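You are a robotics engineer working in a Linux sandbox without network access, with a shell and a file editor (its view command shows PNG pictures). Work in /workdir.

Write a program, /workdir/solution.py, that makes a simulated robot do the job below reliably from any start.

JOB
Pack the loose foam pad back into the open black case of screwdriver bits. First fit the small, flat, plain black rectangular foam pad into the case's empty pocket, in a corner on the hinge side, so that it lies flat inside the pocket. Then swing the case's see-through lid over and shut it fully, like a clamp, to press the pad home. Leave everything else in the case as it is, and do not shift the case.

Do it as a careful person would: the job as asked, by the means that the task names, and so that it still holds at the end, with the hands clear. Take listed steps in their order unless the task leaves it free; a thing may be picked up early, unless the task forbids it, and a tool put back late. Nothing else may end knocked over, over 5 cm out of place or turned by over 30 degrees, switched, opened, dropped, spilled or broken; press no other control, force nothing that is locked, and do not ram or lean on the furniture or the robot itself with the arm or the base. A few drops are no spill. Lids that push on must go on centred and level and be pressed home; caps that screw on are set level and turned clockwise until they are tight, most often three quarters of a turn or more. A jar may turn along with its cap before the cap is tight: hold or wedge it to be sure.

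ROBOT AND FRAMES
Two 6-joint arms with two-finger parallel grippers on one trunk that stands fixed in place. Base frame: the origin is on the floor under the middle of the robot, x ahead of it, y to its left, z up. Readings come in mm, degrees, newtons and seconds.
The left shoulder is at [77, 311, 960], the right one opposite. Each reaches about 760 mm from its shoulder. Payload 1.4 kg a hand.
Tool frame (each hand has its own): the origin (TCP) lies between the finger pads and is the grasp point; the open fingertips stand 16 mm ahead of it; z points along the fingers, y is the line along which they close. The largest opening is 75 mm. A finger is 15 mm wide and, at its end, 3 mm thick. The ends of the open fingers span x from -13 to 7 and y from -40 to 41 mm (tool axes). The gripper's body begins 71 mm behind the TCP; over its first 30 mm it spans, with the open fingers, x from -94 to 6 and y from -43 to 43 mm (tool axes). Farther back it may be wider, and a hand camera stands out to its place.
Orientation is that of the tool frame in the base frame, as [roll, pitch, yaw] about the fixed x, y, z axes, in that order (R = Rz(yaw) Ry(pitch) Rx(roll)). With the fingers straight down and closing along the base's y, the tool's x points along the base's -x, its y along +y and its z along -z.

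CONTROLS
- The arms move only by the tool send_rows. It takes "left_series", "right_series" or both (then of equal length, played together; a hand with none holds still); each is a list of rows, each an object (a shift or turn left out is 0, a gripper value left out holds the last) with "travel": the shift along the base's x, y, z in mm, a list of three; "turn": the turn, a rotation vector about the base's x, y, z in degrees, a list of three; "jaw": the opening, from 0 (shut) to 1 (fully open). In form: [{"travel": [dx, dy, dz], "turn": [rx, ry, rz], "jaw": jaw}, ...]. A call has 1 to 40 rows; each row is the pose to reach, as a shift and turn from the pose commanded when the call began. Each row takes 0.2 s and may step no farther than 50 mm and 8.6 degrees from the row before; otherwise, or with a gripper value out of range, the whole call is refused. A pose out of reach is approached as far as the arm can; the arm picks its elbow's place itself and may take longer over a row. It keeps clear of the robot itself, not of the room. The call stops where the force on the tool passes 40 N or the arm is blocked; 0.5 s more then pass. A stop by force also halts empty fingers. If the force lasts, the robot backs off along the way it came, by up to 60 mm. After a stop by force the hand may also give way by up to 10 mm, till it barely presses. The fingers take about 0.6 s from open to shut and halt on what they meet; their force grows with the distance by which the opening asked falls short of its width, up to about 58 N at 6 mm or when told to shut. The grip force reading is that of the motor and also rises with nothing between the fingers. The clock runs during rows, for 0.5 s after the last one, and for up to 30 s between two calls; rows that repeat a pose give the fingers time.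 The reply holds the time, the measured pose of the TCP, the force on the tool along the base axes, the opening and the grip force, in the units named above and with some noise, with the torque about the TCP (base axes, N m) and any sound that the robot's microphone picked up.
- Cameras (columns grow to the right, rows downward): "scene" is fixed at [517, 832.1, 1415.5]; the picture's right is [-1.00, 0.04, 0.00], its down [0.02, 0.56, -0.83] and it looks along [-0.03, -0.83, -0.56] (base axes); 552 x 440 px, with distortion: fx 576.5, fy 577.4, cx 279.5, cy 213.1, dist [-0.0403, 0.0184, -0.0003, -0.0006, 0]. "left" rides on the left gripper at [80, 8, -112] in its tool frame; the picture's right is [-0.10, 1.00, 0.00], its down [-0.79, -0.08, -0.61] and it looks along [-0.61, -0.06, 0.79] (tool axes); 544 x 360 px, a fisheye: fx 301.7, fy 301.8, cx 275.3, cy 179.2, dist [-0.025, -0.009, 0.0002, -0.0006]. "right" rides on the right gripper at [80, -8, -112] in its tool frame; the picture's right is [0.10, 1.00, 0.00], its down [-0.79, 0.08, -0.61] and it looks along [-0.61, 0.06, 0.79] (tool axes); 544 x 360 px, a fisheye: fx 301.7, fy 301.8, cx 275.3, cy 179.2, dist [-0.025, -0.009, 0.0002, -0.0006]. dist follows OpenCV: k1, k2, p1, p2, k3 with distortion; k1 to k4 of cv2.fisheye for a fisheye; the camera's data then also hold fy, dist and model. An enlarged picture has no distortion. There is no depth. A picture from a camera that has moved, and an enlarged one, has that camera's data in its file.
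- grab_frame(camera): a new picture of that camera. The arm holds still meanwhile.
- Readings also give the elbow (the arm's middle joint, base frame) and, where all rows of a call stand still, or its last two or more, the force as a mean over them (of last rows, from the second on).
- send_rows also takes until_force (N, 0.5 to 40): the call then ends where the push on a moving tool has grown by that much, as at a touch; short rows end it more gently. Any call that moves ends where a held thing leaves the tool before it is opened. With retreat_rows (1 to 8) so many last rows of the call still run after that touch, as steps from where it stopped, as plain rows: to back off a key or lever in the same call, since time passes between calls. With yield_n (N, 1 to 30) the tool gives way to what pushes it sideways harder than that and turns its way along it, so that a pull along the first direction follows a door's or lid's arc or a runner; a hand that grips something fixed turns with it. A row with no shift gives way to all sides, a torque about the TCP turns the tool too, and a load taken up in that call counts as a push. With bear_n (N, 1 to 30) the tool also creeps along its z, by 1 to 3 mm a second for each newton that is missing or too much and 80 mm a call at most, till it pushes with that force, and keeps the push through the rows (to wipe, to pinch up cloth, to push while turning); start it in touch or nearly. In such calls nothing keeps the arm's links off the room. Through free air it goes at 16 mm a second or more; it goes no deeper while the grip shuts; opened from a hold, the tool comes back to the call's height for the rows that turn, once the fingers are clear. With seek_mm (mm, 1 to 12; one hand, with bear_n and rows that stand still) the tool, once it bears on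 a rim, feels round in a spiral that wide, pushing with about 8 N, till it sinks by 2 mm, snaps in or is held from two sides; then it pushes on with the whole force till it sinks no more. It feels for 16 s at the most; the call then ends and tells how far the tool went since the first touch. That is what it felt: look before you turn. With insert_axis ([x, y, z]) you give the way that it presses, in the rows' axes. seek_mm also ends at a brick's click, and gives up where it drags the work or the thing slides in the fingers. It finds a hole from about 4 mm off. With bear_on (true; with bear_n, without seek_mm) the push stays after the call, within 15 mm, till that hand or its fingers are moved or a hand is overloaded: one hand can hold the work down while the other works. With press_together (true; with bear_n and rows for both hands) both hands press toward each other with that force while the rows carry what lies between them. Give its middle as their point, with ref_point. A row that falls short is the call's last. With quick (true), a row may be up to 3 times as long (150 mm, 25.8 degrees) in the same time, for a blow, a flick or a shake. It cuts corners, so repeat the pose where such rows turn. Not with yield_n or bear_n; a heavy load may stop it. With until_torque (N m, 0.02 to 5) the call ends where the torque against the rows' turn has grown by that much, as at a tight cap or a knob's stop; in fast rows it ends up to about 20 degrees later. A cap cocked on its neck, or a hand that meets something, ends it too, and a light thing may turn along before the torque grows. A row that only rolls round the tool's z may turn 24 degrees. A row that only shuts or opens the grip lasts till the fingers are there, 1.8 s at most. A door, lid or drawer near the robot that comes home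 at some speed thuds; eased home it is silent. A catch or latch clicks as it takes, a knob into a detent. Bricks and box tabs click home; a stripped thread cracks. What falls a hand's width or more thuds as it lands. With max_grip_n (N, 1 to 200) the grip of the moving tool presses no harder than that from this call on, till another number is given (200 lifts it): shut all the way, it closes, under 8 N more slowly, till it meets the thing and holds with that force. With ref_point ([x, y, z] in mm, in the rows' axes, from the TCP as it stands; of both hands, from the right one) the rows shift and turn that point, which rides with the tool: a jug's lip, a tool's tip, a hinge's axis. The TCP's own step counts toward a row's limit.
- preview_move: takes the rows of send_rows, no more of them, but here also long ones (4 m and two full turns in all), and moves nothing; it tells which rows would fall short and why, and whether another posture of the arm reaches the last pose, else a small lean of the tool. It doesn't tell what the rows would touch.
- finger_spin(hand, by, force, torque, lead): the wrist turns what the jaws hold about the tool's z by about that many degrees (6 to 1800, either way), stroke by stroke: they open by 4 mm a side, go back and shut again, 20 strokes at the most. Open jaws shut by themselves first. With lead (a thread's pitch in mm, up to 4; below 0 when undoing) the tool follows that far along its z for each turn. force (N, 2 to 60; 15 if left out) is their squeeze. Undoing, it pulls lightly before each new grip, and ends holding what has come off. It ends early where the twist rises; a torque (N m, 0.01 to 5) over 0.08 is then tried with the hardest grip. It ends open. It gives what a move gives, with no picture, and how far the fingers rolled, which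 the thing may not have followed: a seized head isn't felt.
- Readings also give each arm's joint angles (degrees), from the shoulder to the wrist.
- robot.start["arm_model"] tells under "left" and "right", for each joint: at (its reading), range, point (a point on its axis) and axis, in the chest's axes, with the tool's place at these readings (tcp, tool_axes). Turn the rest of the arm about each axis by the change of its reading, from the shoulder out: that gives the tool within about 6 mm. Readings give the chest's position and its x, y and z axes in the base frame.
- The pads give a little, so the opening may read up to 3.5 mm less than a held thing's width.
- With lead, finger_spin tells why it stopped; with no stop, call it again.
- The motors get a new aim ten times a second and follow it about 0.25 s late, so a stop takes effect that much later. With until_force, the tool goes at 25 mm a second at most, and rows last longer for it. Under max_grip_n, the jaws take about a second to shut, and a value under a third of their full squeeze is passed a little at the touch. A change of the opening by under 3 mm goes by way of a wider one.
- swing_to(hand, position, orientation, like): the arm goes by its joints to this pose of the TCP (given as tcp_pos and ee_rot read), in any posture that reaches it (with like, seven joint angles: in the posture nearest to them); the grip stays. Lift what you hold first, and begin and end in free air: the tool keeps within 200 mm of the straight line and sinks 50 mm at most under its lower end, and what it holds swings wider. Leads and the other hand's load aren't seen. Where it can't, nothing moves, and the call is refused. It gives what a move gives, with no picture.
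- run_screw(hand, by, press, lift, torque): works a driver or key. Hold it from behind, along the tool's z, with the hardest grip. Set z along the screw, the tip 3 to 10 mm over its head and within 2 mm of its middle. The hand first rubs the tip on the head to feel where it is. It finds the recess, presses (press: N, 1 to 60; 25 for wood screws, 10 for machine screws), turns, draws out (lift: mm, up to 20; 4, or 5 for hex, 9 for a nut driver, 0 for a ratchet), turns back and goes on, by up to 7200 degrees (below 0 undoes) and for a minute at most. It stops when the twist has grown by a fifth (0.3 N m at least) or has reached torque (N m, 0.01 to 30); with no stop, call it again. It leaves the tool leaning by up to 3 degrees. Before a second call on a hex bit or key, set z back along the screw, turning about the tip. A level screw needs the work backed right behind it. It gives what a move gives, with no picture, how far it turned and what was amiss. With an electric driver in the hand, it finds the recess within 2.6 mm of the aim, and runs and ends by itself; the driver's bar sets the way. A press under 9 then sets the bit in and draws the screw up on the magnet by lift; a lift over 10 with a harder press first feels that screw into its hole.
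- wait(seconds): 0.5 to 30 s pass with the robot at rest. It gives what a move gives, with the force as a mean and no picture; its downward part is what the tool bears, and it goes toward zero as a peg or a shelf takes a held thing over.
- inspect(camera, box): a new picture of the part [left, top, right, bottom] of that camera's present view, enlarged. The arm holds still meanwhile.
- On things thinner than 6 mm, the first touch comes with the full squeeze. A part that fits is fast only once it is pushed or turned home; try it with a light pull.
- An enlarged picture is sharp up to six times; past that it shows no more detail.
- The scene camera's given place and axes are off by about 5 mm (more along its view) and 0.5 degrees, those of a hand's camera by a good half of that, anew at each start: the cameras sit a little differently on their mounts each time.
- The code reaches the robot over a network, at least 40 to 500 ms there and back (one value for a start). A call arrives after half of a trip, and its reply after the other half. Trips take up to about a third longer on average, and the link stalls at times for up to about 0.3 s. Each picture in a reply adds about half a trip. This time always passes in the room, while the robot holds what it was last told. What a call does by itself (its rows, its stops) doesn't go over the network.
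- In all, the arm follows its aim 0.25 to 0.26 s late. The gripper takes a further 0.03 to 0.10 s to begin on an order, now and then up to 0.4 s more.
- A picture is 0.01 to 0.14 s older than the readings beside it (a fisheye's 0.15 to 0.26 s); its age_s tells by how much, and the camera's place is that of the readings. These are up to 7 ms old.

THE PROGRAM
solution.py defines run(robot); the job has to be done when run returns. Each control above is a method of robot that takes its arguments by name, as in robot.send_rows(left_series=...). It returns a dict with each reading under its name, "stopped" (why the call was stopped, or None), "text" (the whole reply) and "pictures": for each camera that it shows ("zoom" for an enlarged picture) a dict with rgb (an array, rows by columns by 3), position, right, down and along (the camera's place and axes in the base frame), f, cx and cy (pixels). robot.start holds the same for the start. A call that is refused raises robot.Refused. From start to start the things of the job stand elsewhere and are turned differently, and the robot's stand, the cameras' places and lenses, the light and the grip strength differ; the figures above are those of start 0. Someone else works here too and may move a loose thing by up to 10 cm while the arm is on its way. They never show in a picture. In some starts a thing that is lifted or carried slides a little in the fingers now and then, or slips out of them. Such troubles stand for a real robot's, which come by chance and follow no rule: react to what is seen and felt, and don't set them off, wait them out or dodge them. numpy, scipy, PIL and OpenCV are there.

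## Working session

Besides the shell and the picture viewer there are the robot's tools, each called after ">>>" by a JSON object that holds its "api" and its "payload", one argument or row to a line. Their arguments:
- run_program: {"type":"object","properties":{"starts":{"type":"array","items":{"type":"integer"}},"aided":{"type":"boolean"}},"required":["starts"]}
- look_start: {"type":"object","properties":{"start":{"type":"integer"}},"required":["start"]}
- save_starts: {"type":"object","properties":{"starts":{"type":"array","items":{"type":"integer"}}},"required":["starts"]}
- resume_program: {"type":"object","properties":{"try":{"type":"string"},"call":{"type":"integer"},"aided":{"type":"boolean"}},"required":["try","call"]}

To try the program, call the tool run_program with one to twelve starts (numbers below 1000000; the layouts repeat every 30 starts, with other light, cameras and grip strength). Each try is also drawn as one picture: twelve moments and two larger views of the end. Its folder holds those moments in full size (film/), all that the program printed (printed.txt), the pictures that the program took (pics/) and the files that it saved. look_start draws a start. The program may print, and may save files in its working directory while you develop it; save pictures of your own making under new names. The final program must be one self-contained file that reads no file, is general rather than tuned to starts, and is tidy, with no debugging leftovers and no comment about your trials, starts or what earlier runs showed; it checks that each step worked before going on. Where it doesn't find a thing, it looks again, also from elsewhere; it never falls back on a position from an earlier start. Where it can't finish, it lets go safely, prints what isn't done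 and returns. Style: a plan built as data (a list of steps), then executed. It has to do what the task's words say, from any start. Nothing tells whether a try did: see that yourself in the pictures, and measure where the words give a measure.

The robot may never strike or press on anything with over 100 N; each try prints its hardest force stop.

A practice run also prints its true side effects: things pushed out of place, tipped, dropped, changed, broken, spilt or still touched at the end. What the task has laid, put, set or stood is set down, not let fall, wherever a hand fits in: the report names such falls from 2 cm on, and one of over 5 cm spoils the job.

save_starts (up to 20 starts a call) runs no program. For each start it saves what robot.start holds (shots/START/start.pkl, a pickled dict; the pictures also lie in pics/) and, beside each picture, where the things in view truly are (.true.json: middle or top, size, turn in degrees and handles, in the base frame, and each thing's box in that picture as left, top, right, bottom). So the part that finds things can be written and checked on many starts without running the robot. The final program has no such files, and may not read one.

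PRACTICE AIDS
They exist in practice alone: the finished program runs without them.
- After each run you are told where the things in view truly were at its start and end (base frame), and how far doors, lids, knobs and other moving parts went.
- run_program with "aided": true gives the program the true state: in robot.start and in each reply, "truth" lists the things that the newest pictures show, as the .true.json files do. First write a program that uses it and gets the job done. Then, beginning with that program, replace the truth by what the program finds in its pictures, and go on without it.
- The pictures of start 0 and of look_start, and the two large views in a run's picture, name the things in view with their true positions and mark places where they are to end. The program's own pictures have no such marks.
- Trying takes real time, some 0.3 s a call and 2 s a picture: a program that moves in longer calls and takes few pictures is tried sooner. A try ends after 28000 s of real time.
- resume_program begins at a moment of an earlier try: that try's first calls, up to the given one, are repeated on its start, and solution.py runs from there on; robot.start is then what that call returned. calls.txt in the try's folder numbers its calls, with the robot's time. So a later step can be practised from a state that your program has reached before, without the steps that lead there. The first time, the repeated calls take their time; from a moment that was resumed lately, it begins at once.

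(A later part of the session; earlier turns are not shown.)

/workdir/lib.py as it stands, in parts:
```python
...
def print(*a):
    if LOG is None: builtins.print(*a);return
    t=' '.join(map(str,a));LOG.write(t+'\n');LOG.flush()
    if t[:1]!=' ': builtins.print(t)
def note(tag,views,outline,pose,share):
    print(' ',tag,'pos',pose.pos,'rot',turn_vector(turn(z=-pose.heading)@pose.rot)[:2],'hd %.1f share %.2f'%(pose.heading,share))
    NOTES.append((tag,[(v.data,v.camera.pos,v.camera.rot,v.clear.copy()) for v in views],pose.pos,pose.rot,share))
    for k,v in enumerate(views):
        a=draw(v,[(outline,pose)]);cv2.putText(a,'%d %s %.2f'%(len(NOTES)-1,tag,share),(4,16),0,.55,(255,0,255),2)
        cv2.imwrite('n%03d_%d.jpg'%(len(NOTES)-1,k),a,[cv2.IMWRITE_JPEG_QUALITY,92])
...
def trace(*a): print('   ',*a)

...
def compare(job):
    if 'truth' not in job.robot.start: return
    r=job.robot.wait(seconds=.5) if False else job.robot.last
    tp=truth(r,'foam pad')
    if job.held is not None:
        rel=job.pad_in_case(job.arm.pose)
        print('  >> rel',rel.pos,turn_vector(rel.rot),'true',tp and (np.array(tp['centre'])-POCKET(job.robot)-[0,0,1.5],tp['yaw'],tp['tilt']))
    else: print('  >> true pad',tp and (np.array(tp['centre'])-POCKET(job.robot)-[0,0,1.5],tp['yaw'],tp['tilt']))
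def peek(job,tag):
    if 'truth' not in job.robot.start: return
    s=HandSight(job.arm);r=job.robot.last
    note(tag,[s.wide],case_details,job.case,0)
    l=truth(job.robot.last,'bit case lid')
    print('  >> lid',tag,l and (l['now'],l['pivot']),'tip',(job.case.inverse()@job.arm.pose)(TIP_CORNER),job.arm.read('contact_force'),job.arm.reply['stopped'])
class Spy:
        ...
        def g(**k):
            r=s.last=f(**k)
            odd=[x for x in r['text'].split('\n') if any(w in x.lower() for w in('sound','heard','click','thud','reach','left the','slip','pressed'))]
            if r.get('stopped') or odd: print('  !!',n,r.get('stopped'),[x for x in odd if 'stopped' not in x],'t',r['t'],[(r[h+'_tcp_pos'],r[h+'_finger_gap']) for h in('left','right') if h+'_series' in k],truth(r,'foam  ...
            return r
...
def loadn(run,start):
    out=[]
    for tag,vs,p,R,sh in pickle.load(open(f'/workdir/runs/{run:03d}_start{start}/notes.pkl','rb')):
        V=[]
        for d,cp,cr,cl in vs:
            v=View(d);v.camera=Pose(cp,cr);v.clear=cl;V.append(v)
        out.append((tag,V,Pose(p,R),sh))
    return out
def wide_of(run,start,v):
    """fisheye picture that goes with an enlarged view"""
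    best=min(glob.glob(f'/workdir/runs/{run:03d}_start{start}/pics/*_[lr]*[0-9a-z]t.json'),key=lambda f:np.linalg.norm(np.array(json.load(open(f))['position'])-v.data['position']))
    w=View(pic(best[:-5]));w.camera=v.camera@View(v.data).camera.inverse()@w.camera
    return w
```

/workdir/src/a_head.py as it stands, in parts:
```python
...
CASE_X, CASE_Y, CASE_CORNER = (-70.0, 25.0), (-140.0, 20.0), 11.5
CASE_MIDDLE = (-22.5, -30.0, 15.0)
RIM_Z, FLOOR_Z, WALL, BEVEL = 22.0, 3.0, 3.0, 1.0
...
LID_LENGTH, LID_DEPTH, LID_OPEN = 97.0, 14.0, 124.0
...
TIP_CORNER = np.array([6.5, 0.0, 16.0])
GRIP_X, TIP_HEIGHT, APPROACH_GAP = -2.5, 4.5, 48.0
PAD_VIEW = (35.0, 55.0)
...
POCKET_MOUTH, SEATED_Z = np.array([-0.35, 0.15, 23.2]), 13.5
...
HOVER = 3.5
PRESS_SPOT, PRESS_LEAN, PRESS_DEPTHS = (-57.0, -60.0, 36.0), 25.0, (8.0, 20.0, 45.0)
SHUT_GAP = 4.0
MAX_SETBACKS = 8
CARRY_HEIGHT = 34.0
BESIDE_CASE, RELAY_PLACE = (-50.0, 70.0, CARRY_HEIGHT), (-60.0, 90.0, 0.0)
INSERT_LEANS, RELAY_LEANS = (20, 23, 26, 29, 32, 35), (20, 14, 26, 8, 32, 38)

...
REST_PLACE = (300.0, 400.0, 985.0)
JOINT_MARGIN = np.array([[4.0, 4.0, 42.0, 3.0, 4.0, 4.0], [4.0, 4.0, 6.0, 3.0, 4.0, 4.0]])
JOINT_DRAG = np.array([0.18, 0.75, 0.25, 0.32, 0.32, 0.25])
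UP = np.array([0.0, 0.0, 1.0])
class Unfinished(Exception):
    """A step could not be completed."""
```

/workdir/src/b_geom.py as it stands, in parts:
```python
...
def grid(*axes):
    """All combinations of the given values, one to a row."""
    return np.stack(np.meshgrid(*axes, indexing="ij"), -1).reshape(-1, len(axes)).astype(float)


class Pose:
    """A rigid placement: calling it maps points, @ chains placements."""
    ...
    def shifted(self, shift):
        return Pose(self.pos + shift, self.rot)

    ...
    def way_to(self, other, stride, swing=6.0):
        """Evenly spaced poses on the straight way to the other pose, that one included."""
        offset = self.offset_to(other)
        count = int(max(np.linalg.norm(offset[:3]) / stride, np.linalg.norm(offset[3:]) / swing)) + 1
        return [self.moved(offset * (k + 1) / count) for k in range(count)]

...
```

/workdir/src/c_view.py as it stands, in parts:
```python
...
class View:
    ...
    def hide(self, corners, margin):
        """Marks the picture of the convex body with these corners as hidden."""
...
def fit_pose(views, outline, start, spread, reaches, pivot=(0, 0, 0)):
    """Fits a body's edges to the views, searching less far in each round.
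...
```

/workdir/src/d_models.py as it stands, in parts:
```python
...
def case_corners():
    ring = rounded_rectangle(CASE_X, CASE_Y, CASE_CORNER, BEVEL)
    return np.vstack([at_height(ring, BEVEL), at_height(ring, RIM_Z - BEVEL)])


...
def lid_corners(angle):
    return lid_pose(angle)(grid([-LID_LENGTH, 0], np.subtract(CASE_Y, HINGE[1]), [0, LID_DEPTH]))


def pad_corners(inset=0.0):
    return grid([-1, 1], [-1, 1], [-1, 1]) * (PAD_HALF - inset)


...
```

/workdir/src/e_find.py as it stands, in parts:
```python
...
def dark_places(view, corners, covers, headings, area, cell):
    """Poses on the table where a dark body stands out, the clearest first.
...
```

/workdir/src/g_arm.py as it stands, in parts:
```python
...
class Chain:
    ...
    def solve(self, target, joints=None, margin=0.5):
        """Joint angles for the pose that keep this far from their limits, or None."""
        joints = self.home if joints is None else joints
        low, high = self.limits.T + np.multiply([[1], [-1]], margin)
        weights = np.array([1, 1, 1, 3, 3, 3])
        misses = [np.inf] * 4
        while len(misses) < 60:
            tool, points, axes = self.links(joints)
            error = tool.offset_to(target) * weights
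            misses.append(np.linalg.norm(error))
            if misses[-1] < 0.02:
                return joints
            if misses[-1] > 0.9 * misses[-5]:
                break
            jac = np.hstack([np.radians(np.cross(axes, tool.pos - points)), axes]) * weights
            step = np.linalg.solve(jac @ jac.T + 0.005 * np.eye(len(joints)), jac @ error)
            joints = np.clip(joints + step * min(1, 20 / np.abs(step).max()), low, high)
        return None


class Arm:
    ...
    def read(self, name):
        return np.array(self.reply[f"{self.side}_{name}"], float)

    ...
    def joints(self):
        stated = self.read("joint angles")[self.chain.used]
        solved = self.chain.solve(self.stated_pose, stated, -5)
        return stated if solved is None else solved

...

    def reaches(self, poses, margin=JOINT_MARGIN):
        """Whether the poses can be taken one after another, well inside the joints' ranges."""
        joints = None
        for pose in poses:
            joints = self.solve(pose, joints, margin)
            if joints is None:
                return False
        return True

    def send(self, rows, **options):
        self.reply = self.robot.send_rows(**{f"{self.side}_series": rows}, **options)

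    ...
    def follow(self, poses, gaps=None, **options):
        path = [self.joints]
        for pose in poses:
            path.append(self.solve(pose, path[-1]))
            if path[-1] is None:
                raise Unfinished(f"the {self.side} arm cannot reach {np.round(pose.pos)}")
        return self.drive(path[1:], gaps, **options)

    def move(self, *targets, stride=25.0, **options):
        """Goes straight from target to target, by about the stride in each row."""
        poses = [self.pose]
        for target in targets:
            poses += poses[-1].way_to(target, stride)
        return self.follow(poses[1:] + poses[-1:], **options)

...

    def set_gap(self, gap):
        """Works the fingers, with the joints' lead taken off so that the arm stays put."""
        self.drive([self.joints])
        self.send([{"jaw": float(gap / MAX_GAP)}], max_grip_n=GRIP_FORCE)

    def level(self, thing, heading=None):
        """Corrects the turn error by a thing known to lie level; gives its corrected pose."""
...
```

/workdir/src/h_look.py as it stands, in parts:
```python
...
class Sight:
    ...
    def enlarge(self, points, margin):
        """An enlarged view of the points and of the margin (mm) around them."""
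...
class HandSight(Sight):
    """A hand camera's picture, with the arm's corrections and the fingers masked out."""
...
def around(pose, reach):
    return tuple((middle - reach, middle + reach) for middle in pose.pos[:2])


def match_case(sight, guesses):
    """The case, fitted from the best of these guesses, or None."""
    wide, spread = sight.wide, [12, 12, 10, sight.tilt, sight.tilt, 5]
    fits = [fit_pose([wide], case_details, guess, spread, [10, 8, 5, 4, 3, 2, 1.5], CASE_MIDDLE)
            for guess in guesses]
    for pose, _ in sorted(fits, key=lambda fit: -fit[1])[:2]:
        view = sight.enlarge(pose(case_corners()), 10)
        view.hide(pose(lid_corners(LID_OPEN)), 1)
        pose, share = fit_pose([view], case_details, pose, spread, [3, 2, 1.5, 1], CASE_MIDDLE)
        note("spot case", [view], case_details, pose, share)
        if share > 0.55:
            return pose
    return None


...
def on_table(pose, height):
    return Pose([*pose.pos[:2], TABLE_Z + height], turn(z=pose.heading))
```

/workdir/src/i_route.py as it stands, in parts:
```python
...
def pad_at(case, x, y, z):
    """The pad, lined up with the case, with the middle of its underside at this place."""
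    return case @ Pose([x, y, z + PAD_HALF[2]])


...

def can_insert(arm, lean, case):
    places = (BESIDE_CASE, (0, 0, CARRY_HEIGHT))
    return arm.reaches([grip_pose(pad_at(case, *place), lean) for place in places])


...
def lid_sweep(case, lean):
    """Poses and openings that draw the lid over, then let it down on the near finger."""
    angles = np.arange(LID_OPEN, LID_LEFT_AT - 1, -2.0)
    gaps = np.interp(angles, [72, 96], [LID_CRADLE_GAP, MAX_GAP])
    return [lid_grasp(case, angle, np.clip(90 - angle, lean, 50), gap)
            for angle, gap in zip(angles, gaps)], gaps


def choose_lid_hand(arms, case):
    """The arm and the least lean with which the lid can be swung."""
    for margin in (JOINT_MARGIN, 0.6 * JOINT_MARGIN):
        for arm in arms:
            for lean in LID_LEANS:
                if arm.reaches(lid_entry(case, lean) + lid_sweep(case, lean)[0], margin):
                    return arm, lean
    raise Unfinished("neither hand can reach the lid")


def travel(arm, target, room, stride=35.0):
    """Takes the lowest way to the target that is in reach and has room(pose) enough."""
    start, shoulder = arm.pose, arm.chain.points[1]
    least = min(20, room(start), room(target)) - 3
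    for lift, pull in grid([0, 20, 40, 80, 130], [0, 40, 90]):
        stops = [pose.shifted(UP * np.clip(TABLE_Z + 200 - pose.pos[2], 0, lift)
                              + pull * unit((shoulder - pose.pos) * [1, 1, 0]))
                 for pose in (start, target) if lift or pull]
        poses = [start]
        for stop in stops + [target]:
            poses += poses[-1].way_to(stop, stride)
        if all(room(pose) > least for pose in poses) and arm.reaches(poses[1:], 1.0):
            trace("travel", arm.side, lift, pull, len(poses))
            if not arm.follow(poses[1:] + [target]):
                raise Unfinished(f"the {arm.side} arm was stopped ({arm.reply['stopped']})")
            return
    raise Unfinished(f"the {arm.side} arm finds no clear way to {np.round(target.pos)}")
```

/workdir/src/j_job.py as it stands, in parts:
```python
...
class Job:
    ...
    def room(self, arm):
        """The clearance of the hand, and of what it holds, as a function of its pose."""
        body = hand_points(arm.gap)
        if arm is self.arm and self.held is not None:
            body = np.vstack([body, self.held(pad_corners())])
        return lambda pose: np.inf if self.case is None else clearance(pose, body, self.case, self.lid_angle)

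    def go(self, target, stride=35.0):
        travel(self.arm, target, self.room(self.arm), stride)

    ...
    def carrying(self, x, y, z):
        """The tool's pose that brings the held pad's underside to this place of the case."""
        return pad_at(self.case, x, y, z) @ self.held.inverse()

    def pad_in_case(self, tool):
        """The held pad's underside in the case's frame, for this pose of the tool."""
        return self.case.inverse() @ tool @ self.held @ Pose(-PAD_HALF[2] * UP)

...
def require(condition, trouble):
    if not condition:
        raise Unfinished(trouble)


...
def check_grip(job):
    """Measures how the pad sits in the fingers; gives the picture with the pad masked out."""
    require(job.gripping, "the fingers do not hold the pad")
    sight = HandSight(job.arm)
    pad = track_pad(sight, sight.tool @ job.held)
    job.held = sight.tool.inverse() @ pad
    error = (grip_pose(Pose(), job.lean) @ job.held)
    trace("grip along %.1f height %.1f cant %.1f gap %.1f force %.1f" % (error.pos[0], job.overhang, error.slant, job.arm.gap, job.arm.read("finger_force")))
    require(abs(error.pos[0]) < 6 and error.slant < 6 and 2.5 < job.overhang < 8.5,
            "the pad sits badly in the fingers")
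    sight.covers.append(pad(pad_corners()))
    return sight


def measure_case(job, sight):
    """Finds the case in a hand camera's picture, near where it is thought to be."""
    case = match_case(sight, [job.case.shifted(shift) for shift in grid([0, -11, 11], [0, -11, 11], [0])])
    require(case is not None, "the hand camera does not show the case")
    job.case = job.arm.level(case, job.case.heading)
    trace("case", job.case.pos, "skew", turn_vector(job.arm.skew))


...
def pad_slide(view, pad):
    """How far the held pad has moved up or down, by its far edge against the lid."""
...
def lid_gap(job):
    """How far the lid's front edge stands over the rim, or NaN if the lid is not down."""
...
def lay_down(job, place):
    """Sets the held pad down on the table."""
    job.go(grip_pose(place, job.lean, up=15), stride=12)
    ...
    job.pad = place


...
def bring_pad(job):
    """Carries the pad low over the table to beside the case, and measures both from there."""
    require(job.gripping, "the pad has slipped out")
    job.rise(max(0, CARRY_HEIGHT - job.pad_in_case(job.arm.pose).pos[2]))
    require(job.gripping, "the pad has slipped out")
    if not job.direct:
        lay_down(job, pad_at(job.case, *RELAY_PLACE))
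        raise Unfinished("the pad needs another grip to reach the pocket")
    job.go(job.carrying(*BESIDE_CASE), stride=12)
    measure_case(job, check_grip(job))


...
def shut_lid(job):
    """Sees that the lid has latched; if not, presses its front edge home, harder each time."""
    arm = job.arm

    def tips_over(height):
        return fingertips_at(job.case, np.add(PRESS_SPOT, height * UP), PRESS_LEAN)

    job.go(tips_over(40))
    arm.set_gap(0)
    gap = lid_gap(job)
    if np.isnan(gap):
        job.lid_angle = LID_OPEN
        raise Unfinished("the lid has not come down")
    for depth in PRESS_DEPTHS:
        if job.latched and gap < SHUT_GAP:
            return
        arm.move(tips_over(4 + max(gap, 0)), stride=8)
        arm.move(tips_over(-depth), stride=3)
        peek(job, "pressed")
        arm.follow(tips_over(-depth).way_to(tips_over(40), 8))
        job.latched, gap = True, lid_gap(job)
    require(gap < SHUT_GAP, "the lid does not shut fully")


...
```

```bash
cd /workdir && cat > t25.py <<'E'
from lib import *
import time
for run in (21,22):
  for d in sorted(glob.glob(f'runs/{run:03d}_*')):
    s=int(d.split('start')[1]);N=loadn(run,s);scene=N[0][2];n=0
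    for i,(tag,V,p,sh) in enumerate(N):
        if tag=='spot case' and V[0].camera.pos[2]<1200 and (sh>.6 or (s==7 and i in(12,34))) and n<2:
            n+=1
            w=wide_of(run,s,V[0])
            # fingers' mask: bottom middle
            cv2.fillConvexPoly(w.clear,np.int32([[250,110],[330,110],[440,360],[140,360]]),0)
            t=time.time()
            covers = [lid_corners(LID_OPEN), grid([20, 60], [-160, 40], [0, RIM_Z])]
            pl=dark_places(w,case_corners(),covers,np.arange(-12,13,6),around(scene,45),3)
            t1=time.time()-t;t=time.time()
            fits=[fit_pose([w],case_details,g,[12,12,10,4,4,5],[10,8,5,4,3,2,1.5],CASE_MIDDLE) for g in pl[:3]]
            g0=on_table(scene,0)
            fg=[fit_pose([w],case_details,g0.shifted(sft),[12,12,10,4,4,5],[10,8,5,4,3,2,1.5],CASE_MIDDLE) for sft in grid([0,-12,12],[0,-12,12,-24,24],[0])]
            fg.sort(key=lambda f:-f[1])
            print(run,s,i,'true',p.pos-g0.pos,'%.2f'%sh,'dark',[(np.round(g.pos-p.pos)[:2].tolist(),round(f[1],2)) for g,f in zip(pl,fits)],'grid',fg[0][0].pos-p.pos,[round(f[1],2) for f in fg[:5]],'%.1f %.1f'%(t1,time.time()-t))
E
OMP_NUM_THREADS=1 python t25.py
```

```text
21 1 15 true [  7.03 -11.35  -7.4 ] 0.83 dark [([-7.0, 8.0], 0.93)] grid [ 1.76 -1.11 -1.94] [0.93, 0.92, 0.92, 0.92, 0.92] 0.7 1.7
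21 1 24 true [ 3.36  2.24 -6.87] 0.94 dark [([6.0, -17.0], 0.74)] grid [ 3.58 -6.72  7.35] [0.75, 0.74, 0.74, 0.73, 0.68] 0.6 1.0
21 2 12 true [  2.97  -0.13 -11.01] 0.91 dark [([-6.0, 3.0], 0.86)] grid [ 0.12 -0.53 -0.38] [0.86, 0.86, 0.86, 0.86, 0.48] 0.6 1.6
21 2 20 true [22.02  5.89  8.6 ] 0.92 dark [([2.0, -6.0], 0.93)] grid [ 1.   -0.14 -1.3 ] [0.93, 0.93, 0.81, 0.56, 0.53] 0.8 1.1
21 3 10 true [ -4.02 -10.12   3.99] 0.87 dark [([4.0, 1.0], 0.83)] grid [-0.03 -0.35 -0.38] [0.84, 0.84, 0.84, 0.84, 0.84] 0.6 1.7
21 4 20 true [ 0.16 -2.48 -0.7 ] 0.77 dark [([-0.0, 2.0], 0.74)] grid [0.37 0.17 0.88] [0.74, 0.74, 0.74, 0.74, 0.74] 0.7 1.7
21 4 30 true [3.3  1.15 0.82] 0.88 dark [([3.0, -10.0], 0.6)] grid [ 1.32  0.33 -0.27] [0.8, 0.74, 0.74, 0.61, 0.61] 0.7 1.3
21 5 9 true [-1.63  9.97  1.4 ] 0.82 dark [([2.0, -1.0], 0.89)] grid [-0.35 -0.3  -0.36] [0.89, 0.89, 0.89, 0.89, 0.89] 0.7 1.7
21 5 18 true [ 4.84 12.23  4.54] 0.95 dark [([1.0, -9.0], 0.96)] grid [ 1.12  0.05 -0.86] [0.96, 0.94, 0.85, 0.85, 0.67] 0.7 1.0
21 6 10 true [ 1.87 -2.34  4.14] 0.92 dark [] grid [-0.39 -0.33 -0.42] [0.89, 0.89, 0.88, 0.88, 0.58] 0.7 1.5
21 6 18 true [ 2.19 13.25  4.57] 0.90 dark [([-2.0, -7.0], 0.66)] grid [ 1.15  0.2  -0.93] [0.89, 0.89, 0.76, 0.76, 0.66] 0.6 1.0
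22 10 11 true [12.44  7.38 -2.75] 0.93 dark [([-6.0, 2.0], 0.88)] grid [ 0.06 -0.38 -0.28] [0.88, 0.88, 0.88, 0.88, 0.55] 0.8 1.7
22 10 19 true [14.34 13.45  7.43] 0.89 dark [([-2.0, -4.0], 0.61)] grid [ 1.14  0.39 -0.58] [0.85, 0.85, 0.85, 0.85, 0.64] 0.6 0.8
22 12 35 true [-4.34 -6.46  0.96] 0.81 dark [([-2.0, 3.0], 0.72)] grid [-0.11  0.13 -0.17] [0.72, 0.72, 0.72, 0.72, 0.54] 0.5 1.2
22 12 50 true [-6.58 -6.49 -2.3 ] 0.93 dark [([-2.0, -36.0], 0.65)] grid [2.61 0.21 3.32] [0.8, 0.79, 0.66, 0.66, 0.63] 0.5 0.8
22 13 9 true [ 8.08  2.87 -0.85] 0.92 dark [([-2.0, -3.0], 0.81)] grid [ 0.03 -0.31 -0.38] [0.81, 0.81, 0.81, 0.81, 0.81] 0.5 1.2
22 13 14 true [ 5.68  3.7  -0.18] 0.87 dark [([0.0, 2.0], 0.87)] grid [ 0.98 -0.42 -0.77] [0.87, 0.87, 0.87, 0.87, 0.87] 0.4 1.3
22 14 9 true [ -1.65 -13.89   3.55] 0.91 dark [([2.0, 5.0], 0.89)] grid [-0.06 -0.53 -0.77] [0.89, 0.89, 0.89, 0.89, 0.89] 0.6 1.4
22 14 20 true [7.54 5.55 4.33] 0.94 dark [([4.0, -12.0], 0.71)] grid [ -1.76   0.53 -11.53] [0.98, 0.95, 0.72, 0.71, 0.71] 0.7 0.9
22 15 10 true [ 5.14  6.66 -4.97] 0.91 dark [([-8.0, 20.0], 0.44)] grid [-0.02 -0.23 -0.43] [0.88, 0.88, 0.88, 0.88, 0.88] 0.7 1.4
22 15 15 true [12.14  8.73  0.3 ] 0.73 dark [] grid [-12.04 -28.05   9.94] [0.12, 0.11, 0.11, 0.11, 0.09] 0.6 1.4
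22 3 18 true [-3.92 -9.95  4.03] 0.90 dark [([4.0, 1.0], 0.84)] grid [ 0.02 -0.46 -0.46] [0.84, 0.84, 0.84, 0.84, 0.83] 0.6 1.5
22 3 26 true [-4.14  2.   -0.59] 0.95 dark [([1.0, -11.0], 0.62)] grid [ 1.21 -0.03 -0.79] [0.92, 0.92, 0.92, 0.85, 0.69] 0.6 0.9
22 7 12 true [-1.13 -8.2   4.18] 0.34 dark [([1.0, -19.0], 0.85)] grid [ -4.07 -18.78   1.01] [0.85, 0.65, 0.65, 0.32, 0.31] 0.6 1.6
22 7 34 true [  2.11 -14.07   5.19] 0.38 dark [([-2.0, -13.0], 0.88)] grid [ -5.5  -11.44   1.37] [0.73, 0.72, 0.65, 0.33, 0.32] 0.6 1.5
22 9 26 true [ 7.07 10.26 -1.61] 0.79 dark [([-4.0, 5.0], 0.91)] grid [-0.99 -0.02 -1.08] [0.91, 0.91, 0.91, 0.91, 0.91] 0.6 1.5
22 9 34 true [ 6.04 14.14  1.36] 0.94 dark [([3.0, -11.0], 0.67)] grid [ 1.02  0.23 -0.8 ] [0.86, 0.86, 0.75, 0.75, 0.67] 0.6 0.9
```

```bash
cd /workdir && grep -n "bear_n" *.py | head; grep -l "bear" runs/*/printed.txt runs/*/log.txt 2>/dev/null | head; ls runs | tr '\n' ' '
```

```text
003_start1 004_start3 005_start1 006_start1 007_start3 008_start0 008_start19 009_start11 010_start0 011_start8 012_start8 013_start26 013_start8 014_start8 015_start8 016_start29 017_start29 018_start29 019_start29 020_start0 020_start1 020_start2 020_start3 021_start1 021_start2 021_start3 021_start4 021_start5 021_start6 022_start10 022_start12 022_start13 022_start14 022_start15 022_start3 022_start7 022_start9 
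```

```bash
cd /workdir && python - <<'E'
def sub(p,*pairs):
    s=open(p).read()
    for a,b in pairs:
        assert s.count(a)==1,(p,a,s.count(a))
        s=s.replace(a,b)
    open(p,'w').write(s)
sub('src/a_head.py',
 ("GRIP_X, TIP_HEIGHT, APPROACH_GAP = -2.5, 4.5, 48.0","GRIP_X, TIP_HEIGHT, APPROACH_GAP = -2.5, 5.5, 48.0"),
 ("(20, 23, 26, 29, 32, 35), ","(20, 23, 26, 29, 32, 35, 38), "),
 ("PRESS_SPOT, PRESS_LEAN, PRESS_DEPTHS = (-57.0, -60.0, 36.0), 25.0, (8.0, 20.0, 45.0)","PRESS_SPOT, PRESS_LEAN, PRESS_FORCES = (-57.0, -60.0, 36.0), 25.0, (6.0, 14.0, 25.0)"),
 ("SHUT_GAP = 4.0","SHUT_GAP = 4.0\nELBOW_PLANNED, ELBOW_LEAST = 52.0, 34.0"),
 ("JOINT_MARGIN = np.array([[4.0, 4.0, 42.0, 3.0, 4.0, 4.0], [4.0, 4.0, 6.0, 3.0, 4.0, 4.0]])","JOINT_MARGIN, ELBOW = 4.0, 2"),
)
sub('src/g_arm.py',
 ("""        low, high = self.limits.T + np.multiply([[1], [-1]], margin)
""","""        low, high = self.limits.T + [[margin], [-margin]]
"""),
 ('''    def reaches(self, poses, margin=JOINT_MARGIN):
        """Whether the poses can be taken one after another, well inside the joints' ranges."""
''','''    def reaches(self, poses, bend=44.0, margin=JOINT_MARGIN):
        """Whether the poses can be taken one after another, with the elbow bent this much.

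        Near its full stretch the arm wobbles.
        """
'''),
 ("""            if joints is None:
                return False
        return True""","""            if joints is None or joints[ELBOW] < bend:
                return False
        return True"""),
 ('''    def set_gap(self, gap):''','''    def press(self, force):
        """Bears straight down on what the fingertips touch and lifts off; tells what was heard."""
        self.send([{}] * 12, bear_n=force, insert_axis=[0, 0, -1])
        text = self.reply["text"]
        trace("press", text[:700])
        self.send([{"travel": [0, 0, 10 * k]} for k in range(1, 10)])
        self.command, self.command_known = self.stated_pose, False
        return text

    def set_gap(self, gap):'''),
)
sub('src/i_route.py',
 ("def can_insert(arm, lean, case):","def can_insert(arm, lean, case, bend=ELBOW_PLANNED):"),
 ("lean) for place in places])","lean) for place in places], bend)"),
 ("for margin in (JOINT_MARGIN, 0.6 * JOINT_MARGIN):","for bend in (ELBOW_PLANNED, 44, ELBOW_LEAST):"),
 ("lid_sweep(case, lean)[0], margin)","lid_sweep(case, lean)[0], bend)"),
 ("arm.reaches(poses[1:], 1.0)","arm.reaches(poses[1:], bend, 1.0)"),
 ("    least = min(20, room(start), room(target)) - 3\n","    least = min(20, room(start), room(target)) - 3\n    bend = min(ELBOW_LEAST, arm.joints[ELBOW]) - 8\n"),
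)
sub('src/h_look.py',
 ('''    for pose, _ in sorted(fits, key=lambda fit: -fit[1])[:2]:
        view = sight.enlarge(pose(case_corners()), 10)
        view.hide(pose(lid_corners(LID_OPEN)), 1)
        pose, share = fit_pose([view], case_details, pose, spread, [3, 2, 1.5, 1], CASE_MIDDLE)
        note("spot case", [view], case_details, pose, share)
        if share > 0.55:
''','''    for pose, _ in sorted(fits, key=lambda fit: -fit[1])[:3]:
        view = sight.enlarge(pose(case_corners()), 10)
        view.hide(pose(lid_corners(LID_OPEN)), 1)
        for reaches in ([5, 3, 2], [3, 2, 1.5, 1]):
            pose, share = fit_pose([view], case_details, pose, spread, reaches, CASE_MIDDLE)
        note("spot case", [view], case_details, pose, share)
        if share > 0.6:
'''))
sub('src/j_job.py',
 ("""    case = match_case(sight, [job.case.shifted(shift) for shift in grid([0, -11, 11], [0, -11, 11], [0])])
""","""    steps = np.linspace(-26, 26, 5)
    case = match_case(sight, [job.case.shifted(shift) for shift in grid(steps, steps, [0])])
"""),
 ('''    sight = HandSight(job.arm)
    shown = job.case(grid(CASE_X, [-25, CASE_Y[1]], [0, RIM_Z]))
    if job.held is not None:
        require(job.gripping, "the pad has slipped out")
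        shown = np.vstack([shown, (sight.tool @ job.held)(pad_corners())])
    views = [sight.wide, sight.enlarge(shown, 3)]
    if job.held is not None:
        if job.pad_in_case(sight.tool).pos[2] > POCKET_MOUTH[2]:
            job.held = job.held @ Pose(pad_slide(views[1], sight.tool @ job.held) * UP)
        for view in views:
            view.hide((sight.tool @ job.held)(pad_corners()), 1.5)
    case, share = fit_pose(views, case_details, job.case, [3, 3, 3, 2, 2, 2],
                           [4, 3, 2, 1.5, 1, 0.7, 0.7], CASE_MIDDLE)
    note("track case", views, case_details, case, share)
    require(share > 0.6, "the hand camera has lost the case")
    job.case = job.arm.level(case, job.case.heading)
    compare(job)
''','''    for reach in (4, 7, 11):
        sight = HandSight(job.arm)
        shown = job.case(grid(CASE_X, [-25, CASE_Y[1]], [0, RIM_Z]))
        if job.held is not None:
            require(job.gripping, "the pad has slipped out")
            shown = np.vstack([shown, (sight.tool @ job.held)(pad_corners())])
        views = [sight.wide, sight.enlarge(shown, 3)]
        if job.held is not None:
            if job.pad_in_case(sight.tool).pos[2] > POCKET_MOUTH[2]:
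                job.held = job.held @ Pose(pad_slide(views[1], sight.tool @ job.held) * UP)
            for view in views:
                view.hide((sight.tool @ job.held)(pad_corners()), 1.5)
        case, share = fit_pose(views, case_details, job.case, [reach - 1] * 3 + [2, 2, 2],
                               [*np.geomspace(reach, 0.7, 6), 0.7], CASE_MIDDLE)
        note("track case", views, case_details, case, share)
        if share > 0.65:
            job.case = job.arm.level(case, job.case.heading)
            compare(job)
            return
    raise Unfinished("the hand camera has lost the case")
'''),
 ('''    if not job.direct:
        lay_down(job, pad_at(job.case, *RELAY_PLACE))
        raise Unfinished("the pad needs another grip to reach the pocket")
    job.go(job.carrying(*BESIDE_CASE), stride=12)
    measure_case(job, check_grip(job))
''','''    if job.direct:
        job.go(job.carrying(*BESIDE_CASE), stride=12)
        measure_case(job, check_grip(job))
    if not (job.direct and can_insert(job.arm, job.lean, job.case, ELBOW_LEAST)):
        lay_down(job, pad_at(job.case, *RELAY_PLACE))
        raise Unfinished("the pad needs another grip to reach the pocket")
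'''),
 ('''    for depth in PRESS_DEPTHS:
        if job.latched and gap < SHUT_GAP:
            return
        arm.move(tips_over(4 + max(gap, 0)), stride=8)
        arm.move(tips_over(-depth), stride=3)
        peek(job, "pressed")
        arm.follow(tips_over(-depth).way_to(tips_over(40), 8))
        job.latched, gap = True, lid_gap(job)
    require(gap < SHUT_GAP, "the lid does not shut fully")
''','''    for force in PRESS_FORCES:
        if job.latched and not FORCE_PRESS.pop():
            return
        arm.move(tips_over(3 + max(gap, 0)), stride=8)
        job.latched = "click" in arm.reply["text"] + arm.press(force)
        peek(job, "pressed")
        arm.move(tips_over(40), stride=8)
        gap = lid_gap(job)
        job.latched |= gap < SHUT_GAP
    require(job.latched, "the lid does not shut fully")
'''),
 ("2.5 < job.overhang < 8.5","2.4 < job.overhang < 8.5"),
)
sub('src/a_head.py',("MAX_SETBACKS = 8","MAX_SETBACKS = 10"))
open('lib.py','a').write("FORCE_PRESS=[0,0,0,1]\n")
E
sed -i "s/print(s,case.pos.*/print(s,case.pos[:2],pad.pos[:2],a.side,lean,round(p.heading),d,x,[(a.side,l) for a,l in [choose_lid_hand(arms,case)]])/" t13.py; OMP_NUM_THREADS=1 python t13.py
```

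```text
0 [592. -40.] [560. 192.] left 20 -44 False ('right', 35, True) [('right', 30)]
1 [542. -40.] [486.  39.] right 23 63 True  [('right', 20)]
2 [542. -40.] [555. 242.] left 35 -43 True  [('right', 20)]
3 [492. -90.] [485. 139.] right 35 19 True  [('right', 8)]
4 [592. -40.] [510. 196.] left 20 -58 False ('right', 35, True) [('right', 30)]
5 [542. -90.] [521.  -6.] right 29 -33 True  [('right', 16)]
6 [542.  10.] [514. 245.] left 26 -70 True  [('right', 24)]
7 [492. -40.] [471. 242.] left 26 -37 True  [('right', 8)]
8 [542. -90.] [457.  83.] right 38 -24 True  [('right', 16)]
9 [542. -90.] [468. 124.] right 35 4 True  [('right', 16)]
10 [542.  10.] [553. 239.] left 26 84 True  [('right', 24)]
11 [542. -40.] [459. 183.] left 35 70 True  [('right', 20)]
12 [542. -90.] [490. 101.] right 38 -6 True  [('right', 16)]
13 [592.  10.] [589. 187.] left 38 41 True  [('right', 30)]
14 [492. -40.] [394. 152.] right 23 63 True  [('right', 8)]
15 [542.  10.] [552. 183.] left 26 10 True  [('right', 24)]
16 [592. -90.] [557.  39.] left 26 -17 False ('right', 29, True) [('right', 27)]
17 [492. -40.] [417. 112.] left 26 -56 True  [('right', 8)]
18 [542.  10.] [494. 279.] left 26 60 True  [('right', 24)]
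19 [492.  10.] [478. 260.] left 20 -10 True  [('right', 12)]
20 [542. -90.] [544. 147.] left 20 44 False ('right', 20, True) [('right', 16)]
21 [592. -90.] [471. -49.] right 29 66 True  [('right', 27)]
22 [542. -90.] [423.  47.] right 20 -43 True  [('right', 16)]
23 [492. -90.] [444. 140.] left 35 -14 True  [('right', 8)]
24 [492. -90.] [392.  86.] right 20 37 True  [('right', 8)]
25 [492. -40.] [462. 135.] left 26 1 True  [('right', 8)]
26 [492. -90.] [500. 116.] left 35 -97 True  [('right', 8)]
27 [542. -40.] [505. 161.] left 35 -28 True  [('right', 20)]
28 [492.  10.] [329. 181.] left 20 45 True  [('right', 12)]
29 [542. -40.] [395.  52.] right 23 18 True  [('right', 20)]
```

>>> {"api": "run_program", "payload": {
  "starts": [7,15,16,17,18,20,21,22],
  "aided": true
}}

```text
start 7: the program ran to its end; ended at 129 s after 95 calls; force stops 0; side effects: none; picture: runs/023_start7/film.png
truly, at the start (base frame, mm): foam pad middle [471.0, 242.0, 724.0], turned -127.0 degrees; bit case pocket top [492.0, -40.0, 723.0], turned -90.0 degrees; bit case lid middle [557.0, -100.0, 778.0], turned to 123.8 degrees (shut 0.0, open 180.0); bit case middle [471.0, -110.0, 731.0], turned -90.0 degrees; small opening pick middle [440.0, -39.0, 733.0], turned -90.0 degrees; bit magnetiser middle [447.0, -40.0, 727.0], turned -90.0 degrees; power adapter middle [575.0, -100.0, 749.0], turned 0.0 degrees
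truly, at the end (base frame, mm): foam pad middle [491.0, -40.0, 727.0], turned -90.0 degrees; bit case pocket top [492.0, -40.0, 723.0], turned -90.0 degrees; bit case lid middle [468.0, -100.0, 753.0], turned to -0.0 degrees (shut 0.0, open 180.0); blue brush middle [320.0, 563.0, 723.0], turned -82.0 degrees; plastic spudger middle [360.0, 560.0, 722.0], turned -94.0 degrees; alcohol pad middle [440.0, 550.0, 734.0], turned -90.0 degrees; flat bit middle [433.0, -170.0, 737.0], turned -90.0 degrees; flat bit middle [445.0, -170.0, 737.0], turned -90.0 degrees; flat bit middle [433.0, -162.0, 737.0], turned -90.0 degrees; flat bit middle [445.0, -162.0, 737.0], turned -90.0 degrees; flat bit middle [457.0, -170.0, 737.0], turned -90.0 degrees; square bit middle [433.0, -154.0, 737.0], turned -90.0 degrees; flat bit middle [457.0, -162.0, 737.0], turned -90.0 degrees; square bit middle [445.0, -154.0, 737.0], turned -90.0 degrees; flat bit middle [470.0, -170.0, 737.0], turned -90.0 degrees; square bit middle [433.0, -146.0, 737.0], turned -90.0 degrees
truly, parts that move: bit case lid turns from 0 (shut) to 180 (open) degrees: 123.8 at the start, -0 to 124 on the way, -0 at the end

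start 15: the program ran to its end; ended at 127 s after 87 calls; force stops 0; side effects: none; picture: runs/023_start15/film.png
truly, at the start (base frame, mm): foam pad middle [552.0, 183.0, 724.0], turned -80.0 degrees; bit case pocket top [542.0, 10.0, 723.0], turned -90.0 degrees; bit case lid middle [607.0, -50.0, 778.0], turned to 123.8 degrees (shut 0.0, open 180.0); blue brush middle [370.0, 613.0, 723.0], turned -82.0 degrees; plastic spudger middle [410.0, 610.0, 722.0], turned -94.0 degrees; alcohol pad middle [490.0, 600.0, 734.0], turned -90.0 degrees; bit case middle [521.0, -60.0, 731.0], turned -90.0 degrees; small opening pick middle [490.0, 11.0, 733.0], turned -90.0 degrees; bit magnetiser middle [497.0, 10.0, 727.0], turned -90.0 degrees; power adapter middle [625.0, -50.0, 749.0], turned 0.0 degrees; microfibre cloth middle [424.0, 798.0, 721.0]
truly, at the end (base frame, mm): foam pad middle [541.0, 10.0, 727.0], turned -89.0 degrees; bit case pocket top [542.0, 10.0, 723.0], turned -90.0 degrees; bit case lid middle [518.0, -50.0, 753.0], turned to -0.0 degrees (shut 0.0, open 180.0); blue brush middle [370.0, 613.0, 723.0], turned -82.0 degrees; plastic spudger middle [410.0, 610.0, 722.0], turned -94.0 degrees; alcohol pad middle [490.0, 600.0, 734.0], turned -90.0 degrees; flat bit middle [483.0, -121.0, 737.0], turned -90.0 degrees; flat bit middle [483.0, -113.0, 737.0], turned -90.0 degrees; flat bit middle [495.0, -121.0, 737.0], turned -90.0 degrees; square bit middle [483.0, -105.0, 737.0], turned -90.0 degrees; flat bit middle [495.0, -113.0, 737.0], turned -90.0 degrees; flat bit middle [507.0, -121.0, 737.0], turned -90.0 degrees; solid state drive middle [470.0, -700.0, 727.0], turned -92.0 degrees; square bit middle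 [495.0, -105.0, 737.0], turned -90.0 degrees; square bit middle [483.0, -97.0, 737.0], turned -90.0 degrees; flat bit middle [507.0, -113.0, 737.0], turned -90.0 degrees
truly, parts that move: bit case lid turns from 0 (shut) to 180 (open) degrees: 123.8 at the start, -0 to 123.9 on the way, -0 at the end

start 16: the program ran to its end; ended at 156 s after 97 calls; force stops 0; side effects: none; picture: runs/023_start16/film.png
truly, at the start (base frame, mm): foam pad middle [557.0, 39.0, 724.0], turned 73.0 degrees; bit case pocket top [592.0, -90.0, 723.0], turned -90.0 degrees; bit case lid middle [657.0, -150.0, 778.0], turned to 123.8 degrees (shut 0.0, open 180.0); blue brush middle [420.0, 513.0, 723.0], turned -82.0 degrees; plastic spudger middle [460.0, 510.0, 722.0], turned -94.0 degrees; small opening pick middle [540.0, -89.0, 733.0], turned -90.0 degrees; bit magnetiser middle [547.0, -90.0, 727.0], turned -90.0 degrees; alcohol pad middle [540.0, 500.0, 734.0], turned -90.0 degrees; bit case middle [571.0, -160.0, 731.0], turned -90.0 degrees; microfibre cloth middle [474.0, 698.0, 721.0]; power adapter middle [675.0, -150.0, 749.0], turned 0.0 degrees
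truly, at the end (base frame, mm): foam pad middle [591.0, -91.0, 727.0], turned 90.0 degrees; bit case pocket top [592.0, -91.0, 723.0], turned -90.0 degrees; bit case lid middle [656.0, -150.0, 778.0], turned to 124.2 degrees (shut 0.0, open 180.0); blue brush middle [420.0, 513.0, 723.0], turned -82.0 degrees; plastic spudger middle [460.0, 510.0, 722.0], turned -94.0 degrees; alcohol pad middle [540.0, 500.0, 734.0], turned -90.0 degrees; flat bit middle [533.0, -221.0, 737.0], turned -90.0 degrees; flat bit middle [533.0, -213.0, 737.0], turned -90.0 degrees; flat bit middle [545.0, -221.0, 737.0], turned -90.0 degrees; square bit middle [533.0, -205.0, 737.0], turned -90.0 degrees; flat bit middle [545.0, -213.0, 737.0], turned -90.0 degrees; square bit middle [533.0, -197.0, 737.0], turned -90.0 degrees; square bit middle [545.0, -205.0, 737.0], turned -90.0 degrees; flat bit middle [557.0, -221.0, 737.0], turned -90.0 degrees; square bit middle [533.0, -189.0, 737.0], turned -90.0 degrees; flat bit middle [557.0, -213.0, 737.0], turned -90.0 degrees
truly, parts that move: bit case lid turns from 0 (shut) to 180 (open) degrees: 123.8 at the start, 123.8 to 124.2 on the way, 124.2 at the end
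shut the lid fully: the hand camera does not show the case's front
swing the lid over: neither hand can reach the lid
swing the lid over: neither hand can reach the lid
swing the lid over: neither hand can reach the lid
swing the lid over: neither hand can reach the lid
swing the lid over: neither hand can reach the lid
swing the lid over: neither hand can reach the lid
swing the lid over: neither hand can reach the lid
swing the lid over: neither hand can reach the lid
swing the lid over: neither hand can reach the lid
swing the lid over: neither hand can reach the lid
Not done: swing the lid over; shut the lid fully

start 17: the program ran to its end; ended at 122 s after 87 calls; force stops 0; side effects: none; picture: runs/023_start17/film.png
truly, at the start (base frame, mm): foam pad middle [417.0, 112.0, 724.0], turned -146.0 degrees; bit case pocket top [492.0, -40.0, 723.0], turned -90.0 degrees; bit case lid middle [557.0, -100.0, 778.0], turned to 123.8 degrees (shut 0.0, open 180.0); bit case middle [471.0, -110.0, 731.0], turned -90.0 degrees; small opening pick middle [440.0, -39.0, 733.0], turned -90.0 degrees; bit magnetiser middle [447.0, -40.0, 727.0], turned -90.0 degrees; power adapter middle [575.0, -100.0, 749.0], turned 0.0 degrees
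truly, at the end (base frame, mm): foam pad middle [492.0, -39.0, 727.0], turned -90.0 degrees; bit case pocket top [493.0, -40.0, 723.0], turned -90.0 degrees; bit case lid middle [469.0, -100.0, 753.0], turned to -0.0 degrees (shut 0.0, open 180.0); alcohol pad middle [440.0, 550.0, 734.0], turned -90.0 degrees; flat bit middle [433.0, -171.0, 737.0], turned -90.0 degrees; flat bit middle [445.0, -171.0, 737.0], turned -90.0 degrees; flat bit middle [433.0, -163.0, 737.0], turned -90.0 degrees; flat bit middle [458.0, -171.0, 737.0], turned -90.0 degrees; flat bit middle [445.0, -163.0, 737.0], turned -90.0 degrees; square bit middle [433.0, -155.0, 737.0], turned -90.0 degrees; flat bit middle [458.0, -163.0, 737.0], turned -90.0 degrees; square bit middle [445.0, -155.0, 737.0], turned -90.0 degrees; flat bit middle [470.0, -171.0, 737.0], turned -90.0 degrees; square bit middle [433.0, -147.0, 737.0], turned -90.0 degrees; square bit middle [458.0, -155.0, 737.0], turned -90.0 degrees; flat bit middle [470.0, -163.0, 737.0], turned -90.0 degrees
truly, parts that move: bit case lid turns from 0 (shut) to 180 (open) degrees: 123.8 at the start, -0 to 123.8 on the way, -0 at the end

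start 18: the program ran to its end; ended at 152 s after 87 calls; force stops 0; side effects: none; picture: runs/023_start18/film.png
truly, at the start (base frame, mm): foam pad middle [494.0, 279.0, 724.0], turned -30.0 degrees; bit case pocket top [542.0, 10.0, 723.0], turned -90.0 degrees; bit case lid middle [607.0, -50.0, 778.0], turned to 123.8 degrees (shut 0.0, open 180.0); blue brush middle [370.0, 613.0, 723.0], turned -82.0 degrees; bit case middle [521.0, -60.0, 731.0], turned -90.0 degrees; plastic spudger middle [410.0, 610.0, 722.0], turned -94.0 degrees; small opening pick middle [490.0, 11.0, 733.0], turned -90.0 degrees; bit magnetiser middle [497.0, 10.0, 727.0], turned -90.0 degrees; alcohol pad middle [490.0, 600.0, 734.0], turned -90.0 degrees; power adapter middle [625.0, -50.0, 749.0], turned 0.0 degrees
truly, at the end (base frame, mm): foam pad middle [541.0, 10.0, 727.0], turned -89.0 degrees; bit case pocket top [542.0, 10.0, 723.0], turned -90.0 degrees; bit case lid middle [518.0, -50.0, 753.0], turned to -0.0 degrees (shut 0.0, open 180.0); blue brush middle [370.0, 613.0, 723.0], turned -82.0 degrees; plastic spudger middle [410.0, 610.0, 722.0], turned -94.0 degrees; alcohol pad middle [490.0, 600.0, 734.0], turned -90.0 degrees; flat bit middle [483.0, -121.0, 737.0], turned -90.0 degrees; flat bit middle [483.0, -113.0, 737.0], turned -90.0 degrees; flat bit middle [495.0, -121.0, 737.0], turned -90.0 degrees; square bit middle [483.0, -105.0, 737.0], turned -90.0 degrees; flat bit middle [495.0, -113.0, 737.0], turned -90.0 degrees; flat bit middle [507.0, -121.0, 737.0], turned -90.0 degrees; square bit middle [495.0, -105.0, 737.0], turned -90.0 degrees; square bit middle [483.0, -97.0, 737.0], turned -90.0 degrees; flat bit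 middle [507.0, -113.0, 737.0], turned -90.0 degrees; flat bit middle [520.0, -121.0, 737.0], turned -90.0 degrees
truly, parts that move: bit case lid turns from 0 (shut) to 180 (open) degrees: 123.8 at the start, -0 to 123.8 on the way, -0 at the end

start 20: the program ran to its end; ended at 178 s after 119 calls; force stops 0; side effects: none; picture: runs/023_start20/film.png
truly, at the start (base frame, mm): foam pad middle [544.0, 147.0, 724.0], turned -46.0 degrees; bit case pocket top [542.0, -90.0, 723.0], turned -90.0 degrees; bit case lid middle [607.0, -150.0, 778.0], turned to 123.8 degrees (shut 0.0, open 180.0); blue brush middle [370.0, 513.0, 723.0], turned -82.0 degrees; plastic spudger middle [410.0, 510.0, 722.0], turned -94.0 degrees; alcohol pad middle [490.0, 500.0, 734.0], turned -90.0 degrees; small opening pick middle [490.0, -89.0, 733.0], turned -90.0 degrees; bit magnetiser middle [497.0, -90.0, 727.0], turned -90.0 degrees; bit case middle [521.0, -160.0, 731.0], turned -90.0 degrees; microfibre cloth middle [424.0, 698.0, 721.0]; power adapter middle [625.0, -150.0, 749.0], turned 0.0 degrees
truly, at the end (base frame, mm): foam pad middle [543.0, -90.0, 727.0], turned -91.0 degrees; bit case pocket top [544.0, -90.0, 723.0], turned -90.0 degrees; bit case lid middle [520.0, -150.0, 753.0], turned to -0.0 degrees (shut 0.0, open 180.0); blue brush middle [370.0, 513.0, 723.0], turned -82.0 degrees; plastic spudger middle [410.0, 510.0, 722.0], turned -94.0 degrees; alcohol pad middle [490.0, 500.0, 734.0], turned -90.0 degrees; flat bit middle [484.0, -220.0, 737.0], turned -90.0 degrees; flat bit middle [484.0, -212.0, 737.0], turned -90.0 degrees; flat bit middle [496.0, -220.0, 737.0], turned -90.0 degrees; square bit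 middle [484.0, -204.0, 737.0], turned -90.0 degrees; flat bit middle [496.0, -212.0, 737.0], turned -90.0 degrees; square bit middle [484.0, -196.0, 737.0], turned -90.0 degrees; flat bit middle [508.0, -220.0, 737.0], turned -90.0 degrees; square bit middle [496.0, -204.0, 737.0], turned -90.0 degrees; square bit middle [484.0, -188.0, 737.0], turned -90.0 degrees; flat bit middle [508.0, -212.0, 737.0], turned -90.0 degrees
truly, parts that move: bit case lid turns from 0 (shut) to 180 (open) degrees: 123.8 at the start, -0 to 123.8 on the way, -0 at the end; near controller right stick turns from -22 (shut) to 22 (open) degrees: -0 at the start, -0 to -0 on the way, -0 at the end
bring the pad to the case: the pad needs another grip to reach the pocket

start 21: the program ran to its end; ended at 160 s after 95 calls; force stops 0; side effects: none; picture: runs/023_start21/film.png
truly, at the start (base frame, mm): foam pad middle [471.0, -49.0, 724.0], turned -24.0 degrees; bit case pocket top [592.0, -90.0, 723.0], turned -90.0 degrees; bit case lid middle [657.0, -150.0, 778.0], turned to 123.8 degrees (shut 0.0, open 180.0); small opening pick middle [540.0, -89.0, 733.0], turned -90.0 degrees; bit case middle [571.0, -160.0, 731.0], turned -90.0 degrees; bit magnetiser middle [547.0, -90.0, 727.0], turned -90.0 degrees; power adapter middle [675.0, -150.0, 749.0], turned 0.0 degrees
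truly, at the end (base frame, mm): foam pad middle [592.0, -91.0, 727.0], turned -90.0 degrees; bit case pocket top [593.0, -90.0, 723.0], turned -90.0 degrees; bit case lid middle [569.0, -150.0, 753.0], turned to -0.0 degrees (shut 0.0, open 180.0); blue brush middle [420.0, 513.0, 723.0], turned -82.0 degrees; plastic spudger middle [460.0, 510.0, 722.0], turned -94.0 degrees; alcohol pad middle [540.0, 500.0, 734.0], turned -90.0 degrees; flat bit middle [533.0, -221.0, 737.0], turned -90.0 degrees; flat bit middle [533.0, -213.0, 737.0], turned -90.0 degrees; square bit middle [533.0, -205.0, 737.0], turned -90.0 degrees; flat bit middle [545.0, -221.0, 737.0], turned -90.0 degrees; flat bit middle [545.0, -213.0, 737.0], turned -90.0 degrees; square bit middle [533.0, -197.0, 737.0], turned -90.0 degrees; square bit middle [545.0, -205.0, 737.0], turned -90.0 degrees; flat bit middle [558.0, -221.0, 737.0], turned -90.0 degrees; square bit middle [533.0, -189.0, 737.0], turned -90.0 degrees; square bit middle [545.0, -197.0, 737.0], turned -90.0 degrees
truly, parts that move: bit case lid turns from 0 (shut) to 180 (open) degrees: 123.8 at the start, -0 to 123.8 on the way, -0 at the end

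start 22: the program ran to its end; ended at 762 s after 192 calls; force stops 0; side effects: none; picture: runs/023_start22/film.png
truly, at the start (base frame, mm): foam pad middle [423.0, 47.0, 724.0], turned -133.0 degrees; bit case pocket top [542.0, -90.0, 723.0], turned -90.0 degrees; bit case lid middle [607.0, -150.0, 778.0], turned to 123.8 degrees (shut 0.0, open 180.0); square bit middle [483.0, -189.0, 737.0], turned -90.0 degrees; square bit middle [495.0, -197.0, 737.0], turned -90.0 degrees; flat bit middle [495.0, -213.0, 737.0], turned -90.0 degrees; square bit middle [507.0, -189.0, 737.0], turned -90.0 degrees; square bit middle [507.0, -197.0, 737.0], turned -90.0 degrees; flat bit middle [507.0, -213.0, 737.0], turned -90.0 degrees; flat bit middle [507.0, -221.0, 737.0], turned -90.0 degrees; star bit middle [507.0, -157.0, 737.0], turned -90.0 degrees; star bit middle [508.0, -141.0, 737.0], turned -90.0 degrees; square bit middle [520.0, -197.0, 737.0], turned -90.0 degrees; hex bit middle [520.0, -181.0, 737.0], turned -90.0 degrees; flat bit middle [520.0, -213.0, 737.0], turned -90.0 degrees; flat bit middle [520.0, -221.0, 737.0], turned -90.0 degrees
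truly, at the end (base frame, mm): foam pad middle [610.0, 170.0, 728.0], turned -90.0 degrees; bit case pocket top [542.0, -90.0, 723.0], turned -90.0 degrees; bit case lid middle [607.0, -150.0, 778.0], turned to 123.8 degrees (shut 0.0, open 180.0); blue brush middle [370.0, 513.0, 723.0], turned -82.0 degrees; plastic spudger middle [410.0, 510.0, 722.0], turned -94.0 degrees; alcohol pad middle [490.0, 500.0, 734.0], turned -90.0 degrees; flat bit middle [495.0, -213.0, 737.0], turned -90.0 degrees; flat bit middle [507.0, -221.0, 737.0], turned -90.0 degrees; square bit middle [483.0, -189.0, 737.0], turned -90.0 degrees; flat bit middle [507.0, -213.0, 737.0], turned -90.0 degrees; square bit middle [495.0, -197.0, 737.0], turned -90.0 degrees; flat bit middle [520.0, -221.0, 737.0], turned -90.0 degrees; flat bit middle [520.0, -213.0, 737.0], turned -90.0 degrees; square bit middle [507.0, -197.0, 737.0], turned -90.0 degrees; flat bit middle [532.0, -221.0, 737.0], turned -90.0 degrees; square bit middle [507.0, -189.0, 737.0], turned -90.0 degrees
truly, parts that move: bit case lid turns from 0 (shut) to 180 (open) degrees: 123.8 at the start, 123.8 to 123.8 on the way, 123.8 at the end
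bring the pad to the case: the pad needs another grip to reach the pocket
find the pad: no camera shows the pad
find the pad: no camera shows the pad
find the pad: no camera shows the pad
find the pad: no camera shows the pad
find the pad: no camera shows the pad
find the pad: no camera shows the pad
find the pad: no camera shows the pad
find the pad: no camera shows the pad
find the pad: no camera shows the pad
find the pad: no camera shows the pad
Not done: find the pad; reach for the pad; grip the pad; bring the pad to the case; lower the pad into the pocket; let go of the pad; see that the pad lies flat; swing the lid over; shut the lid fully
```

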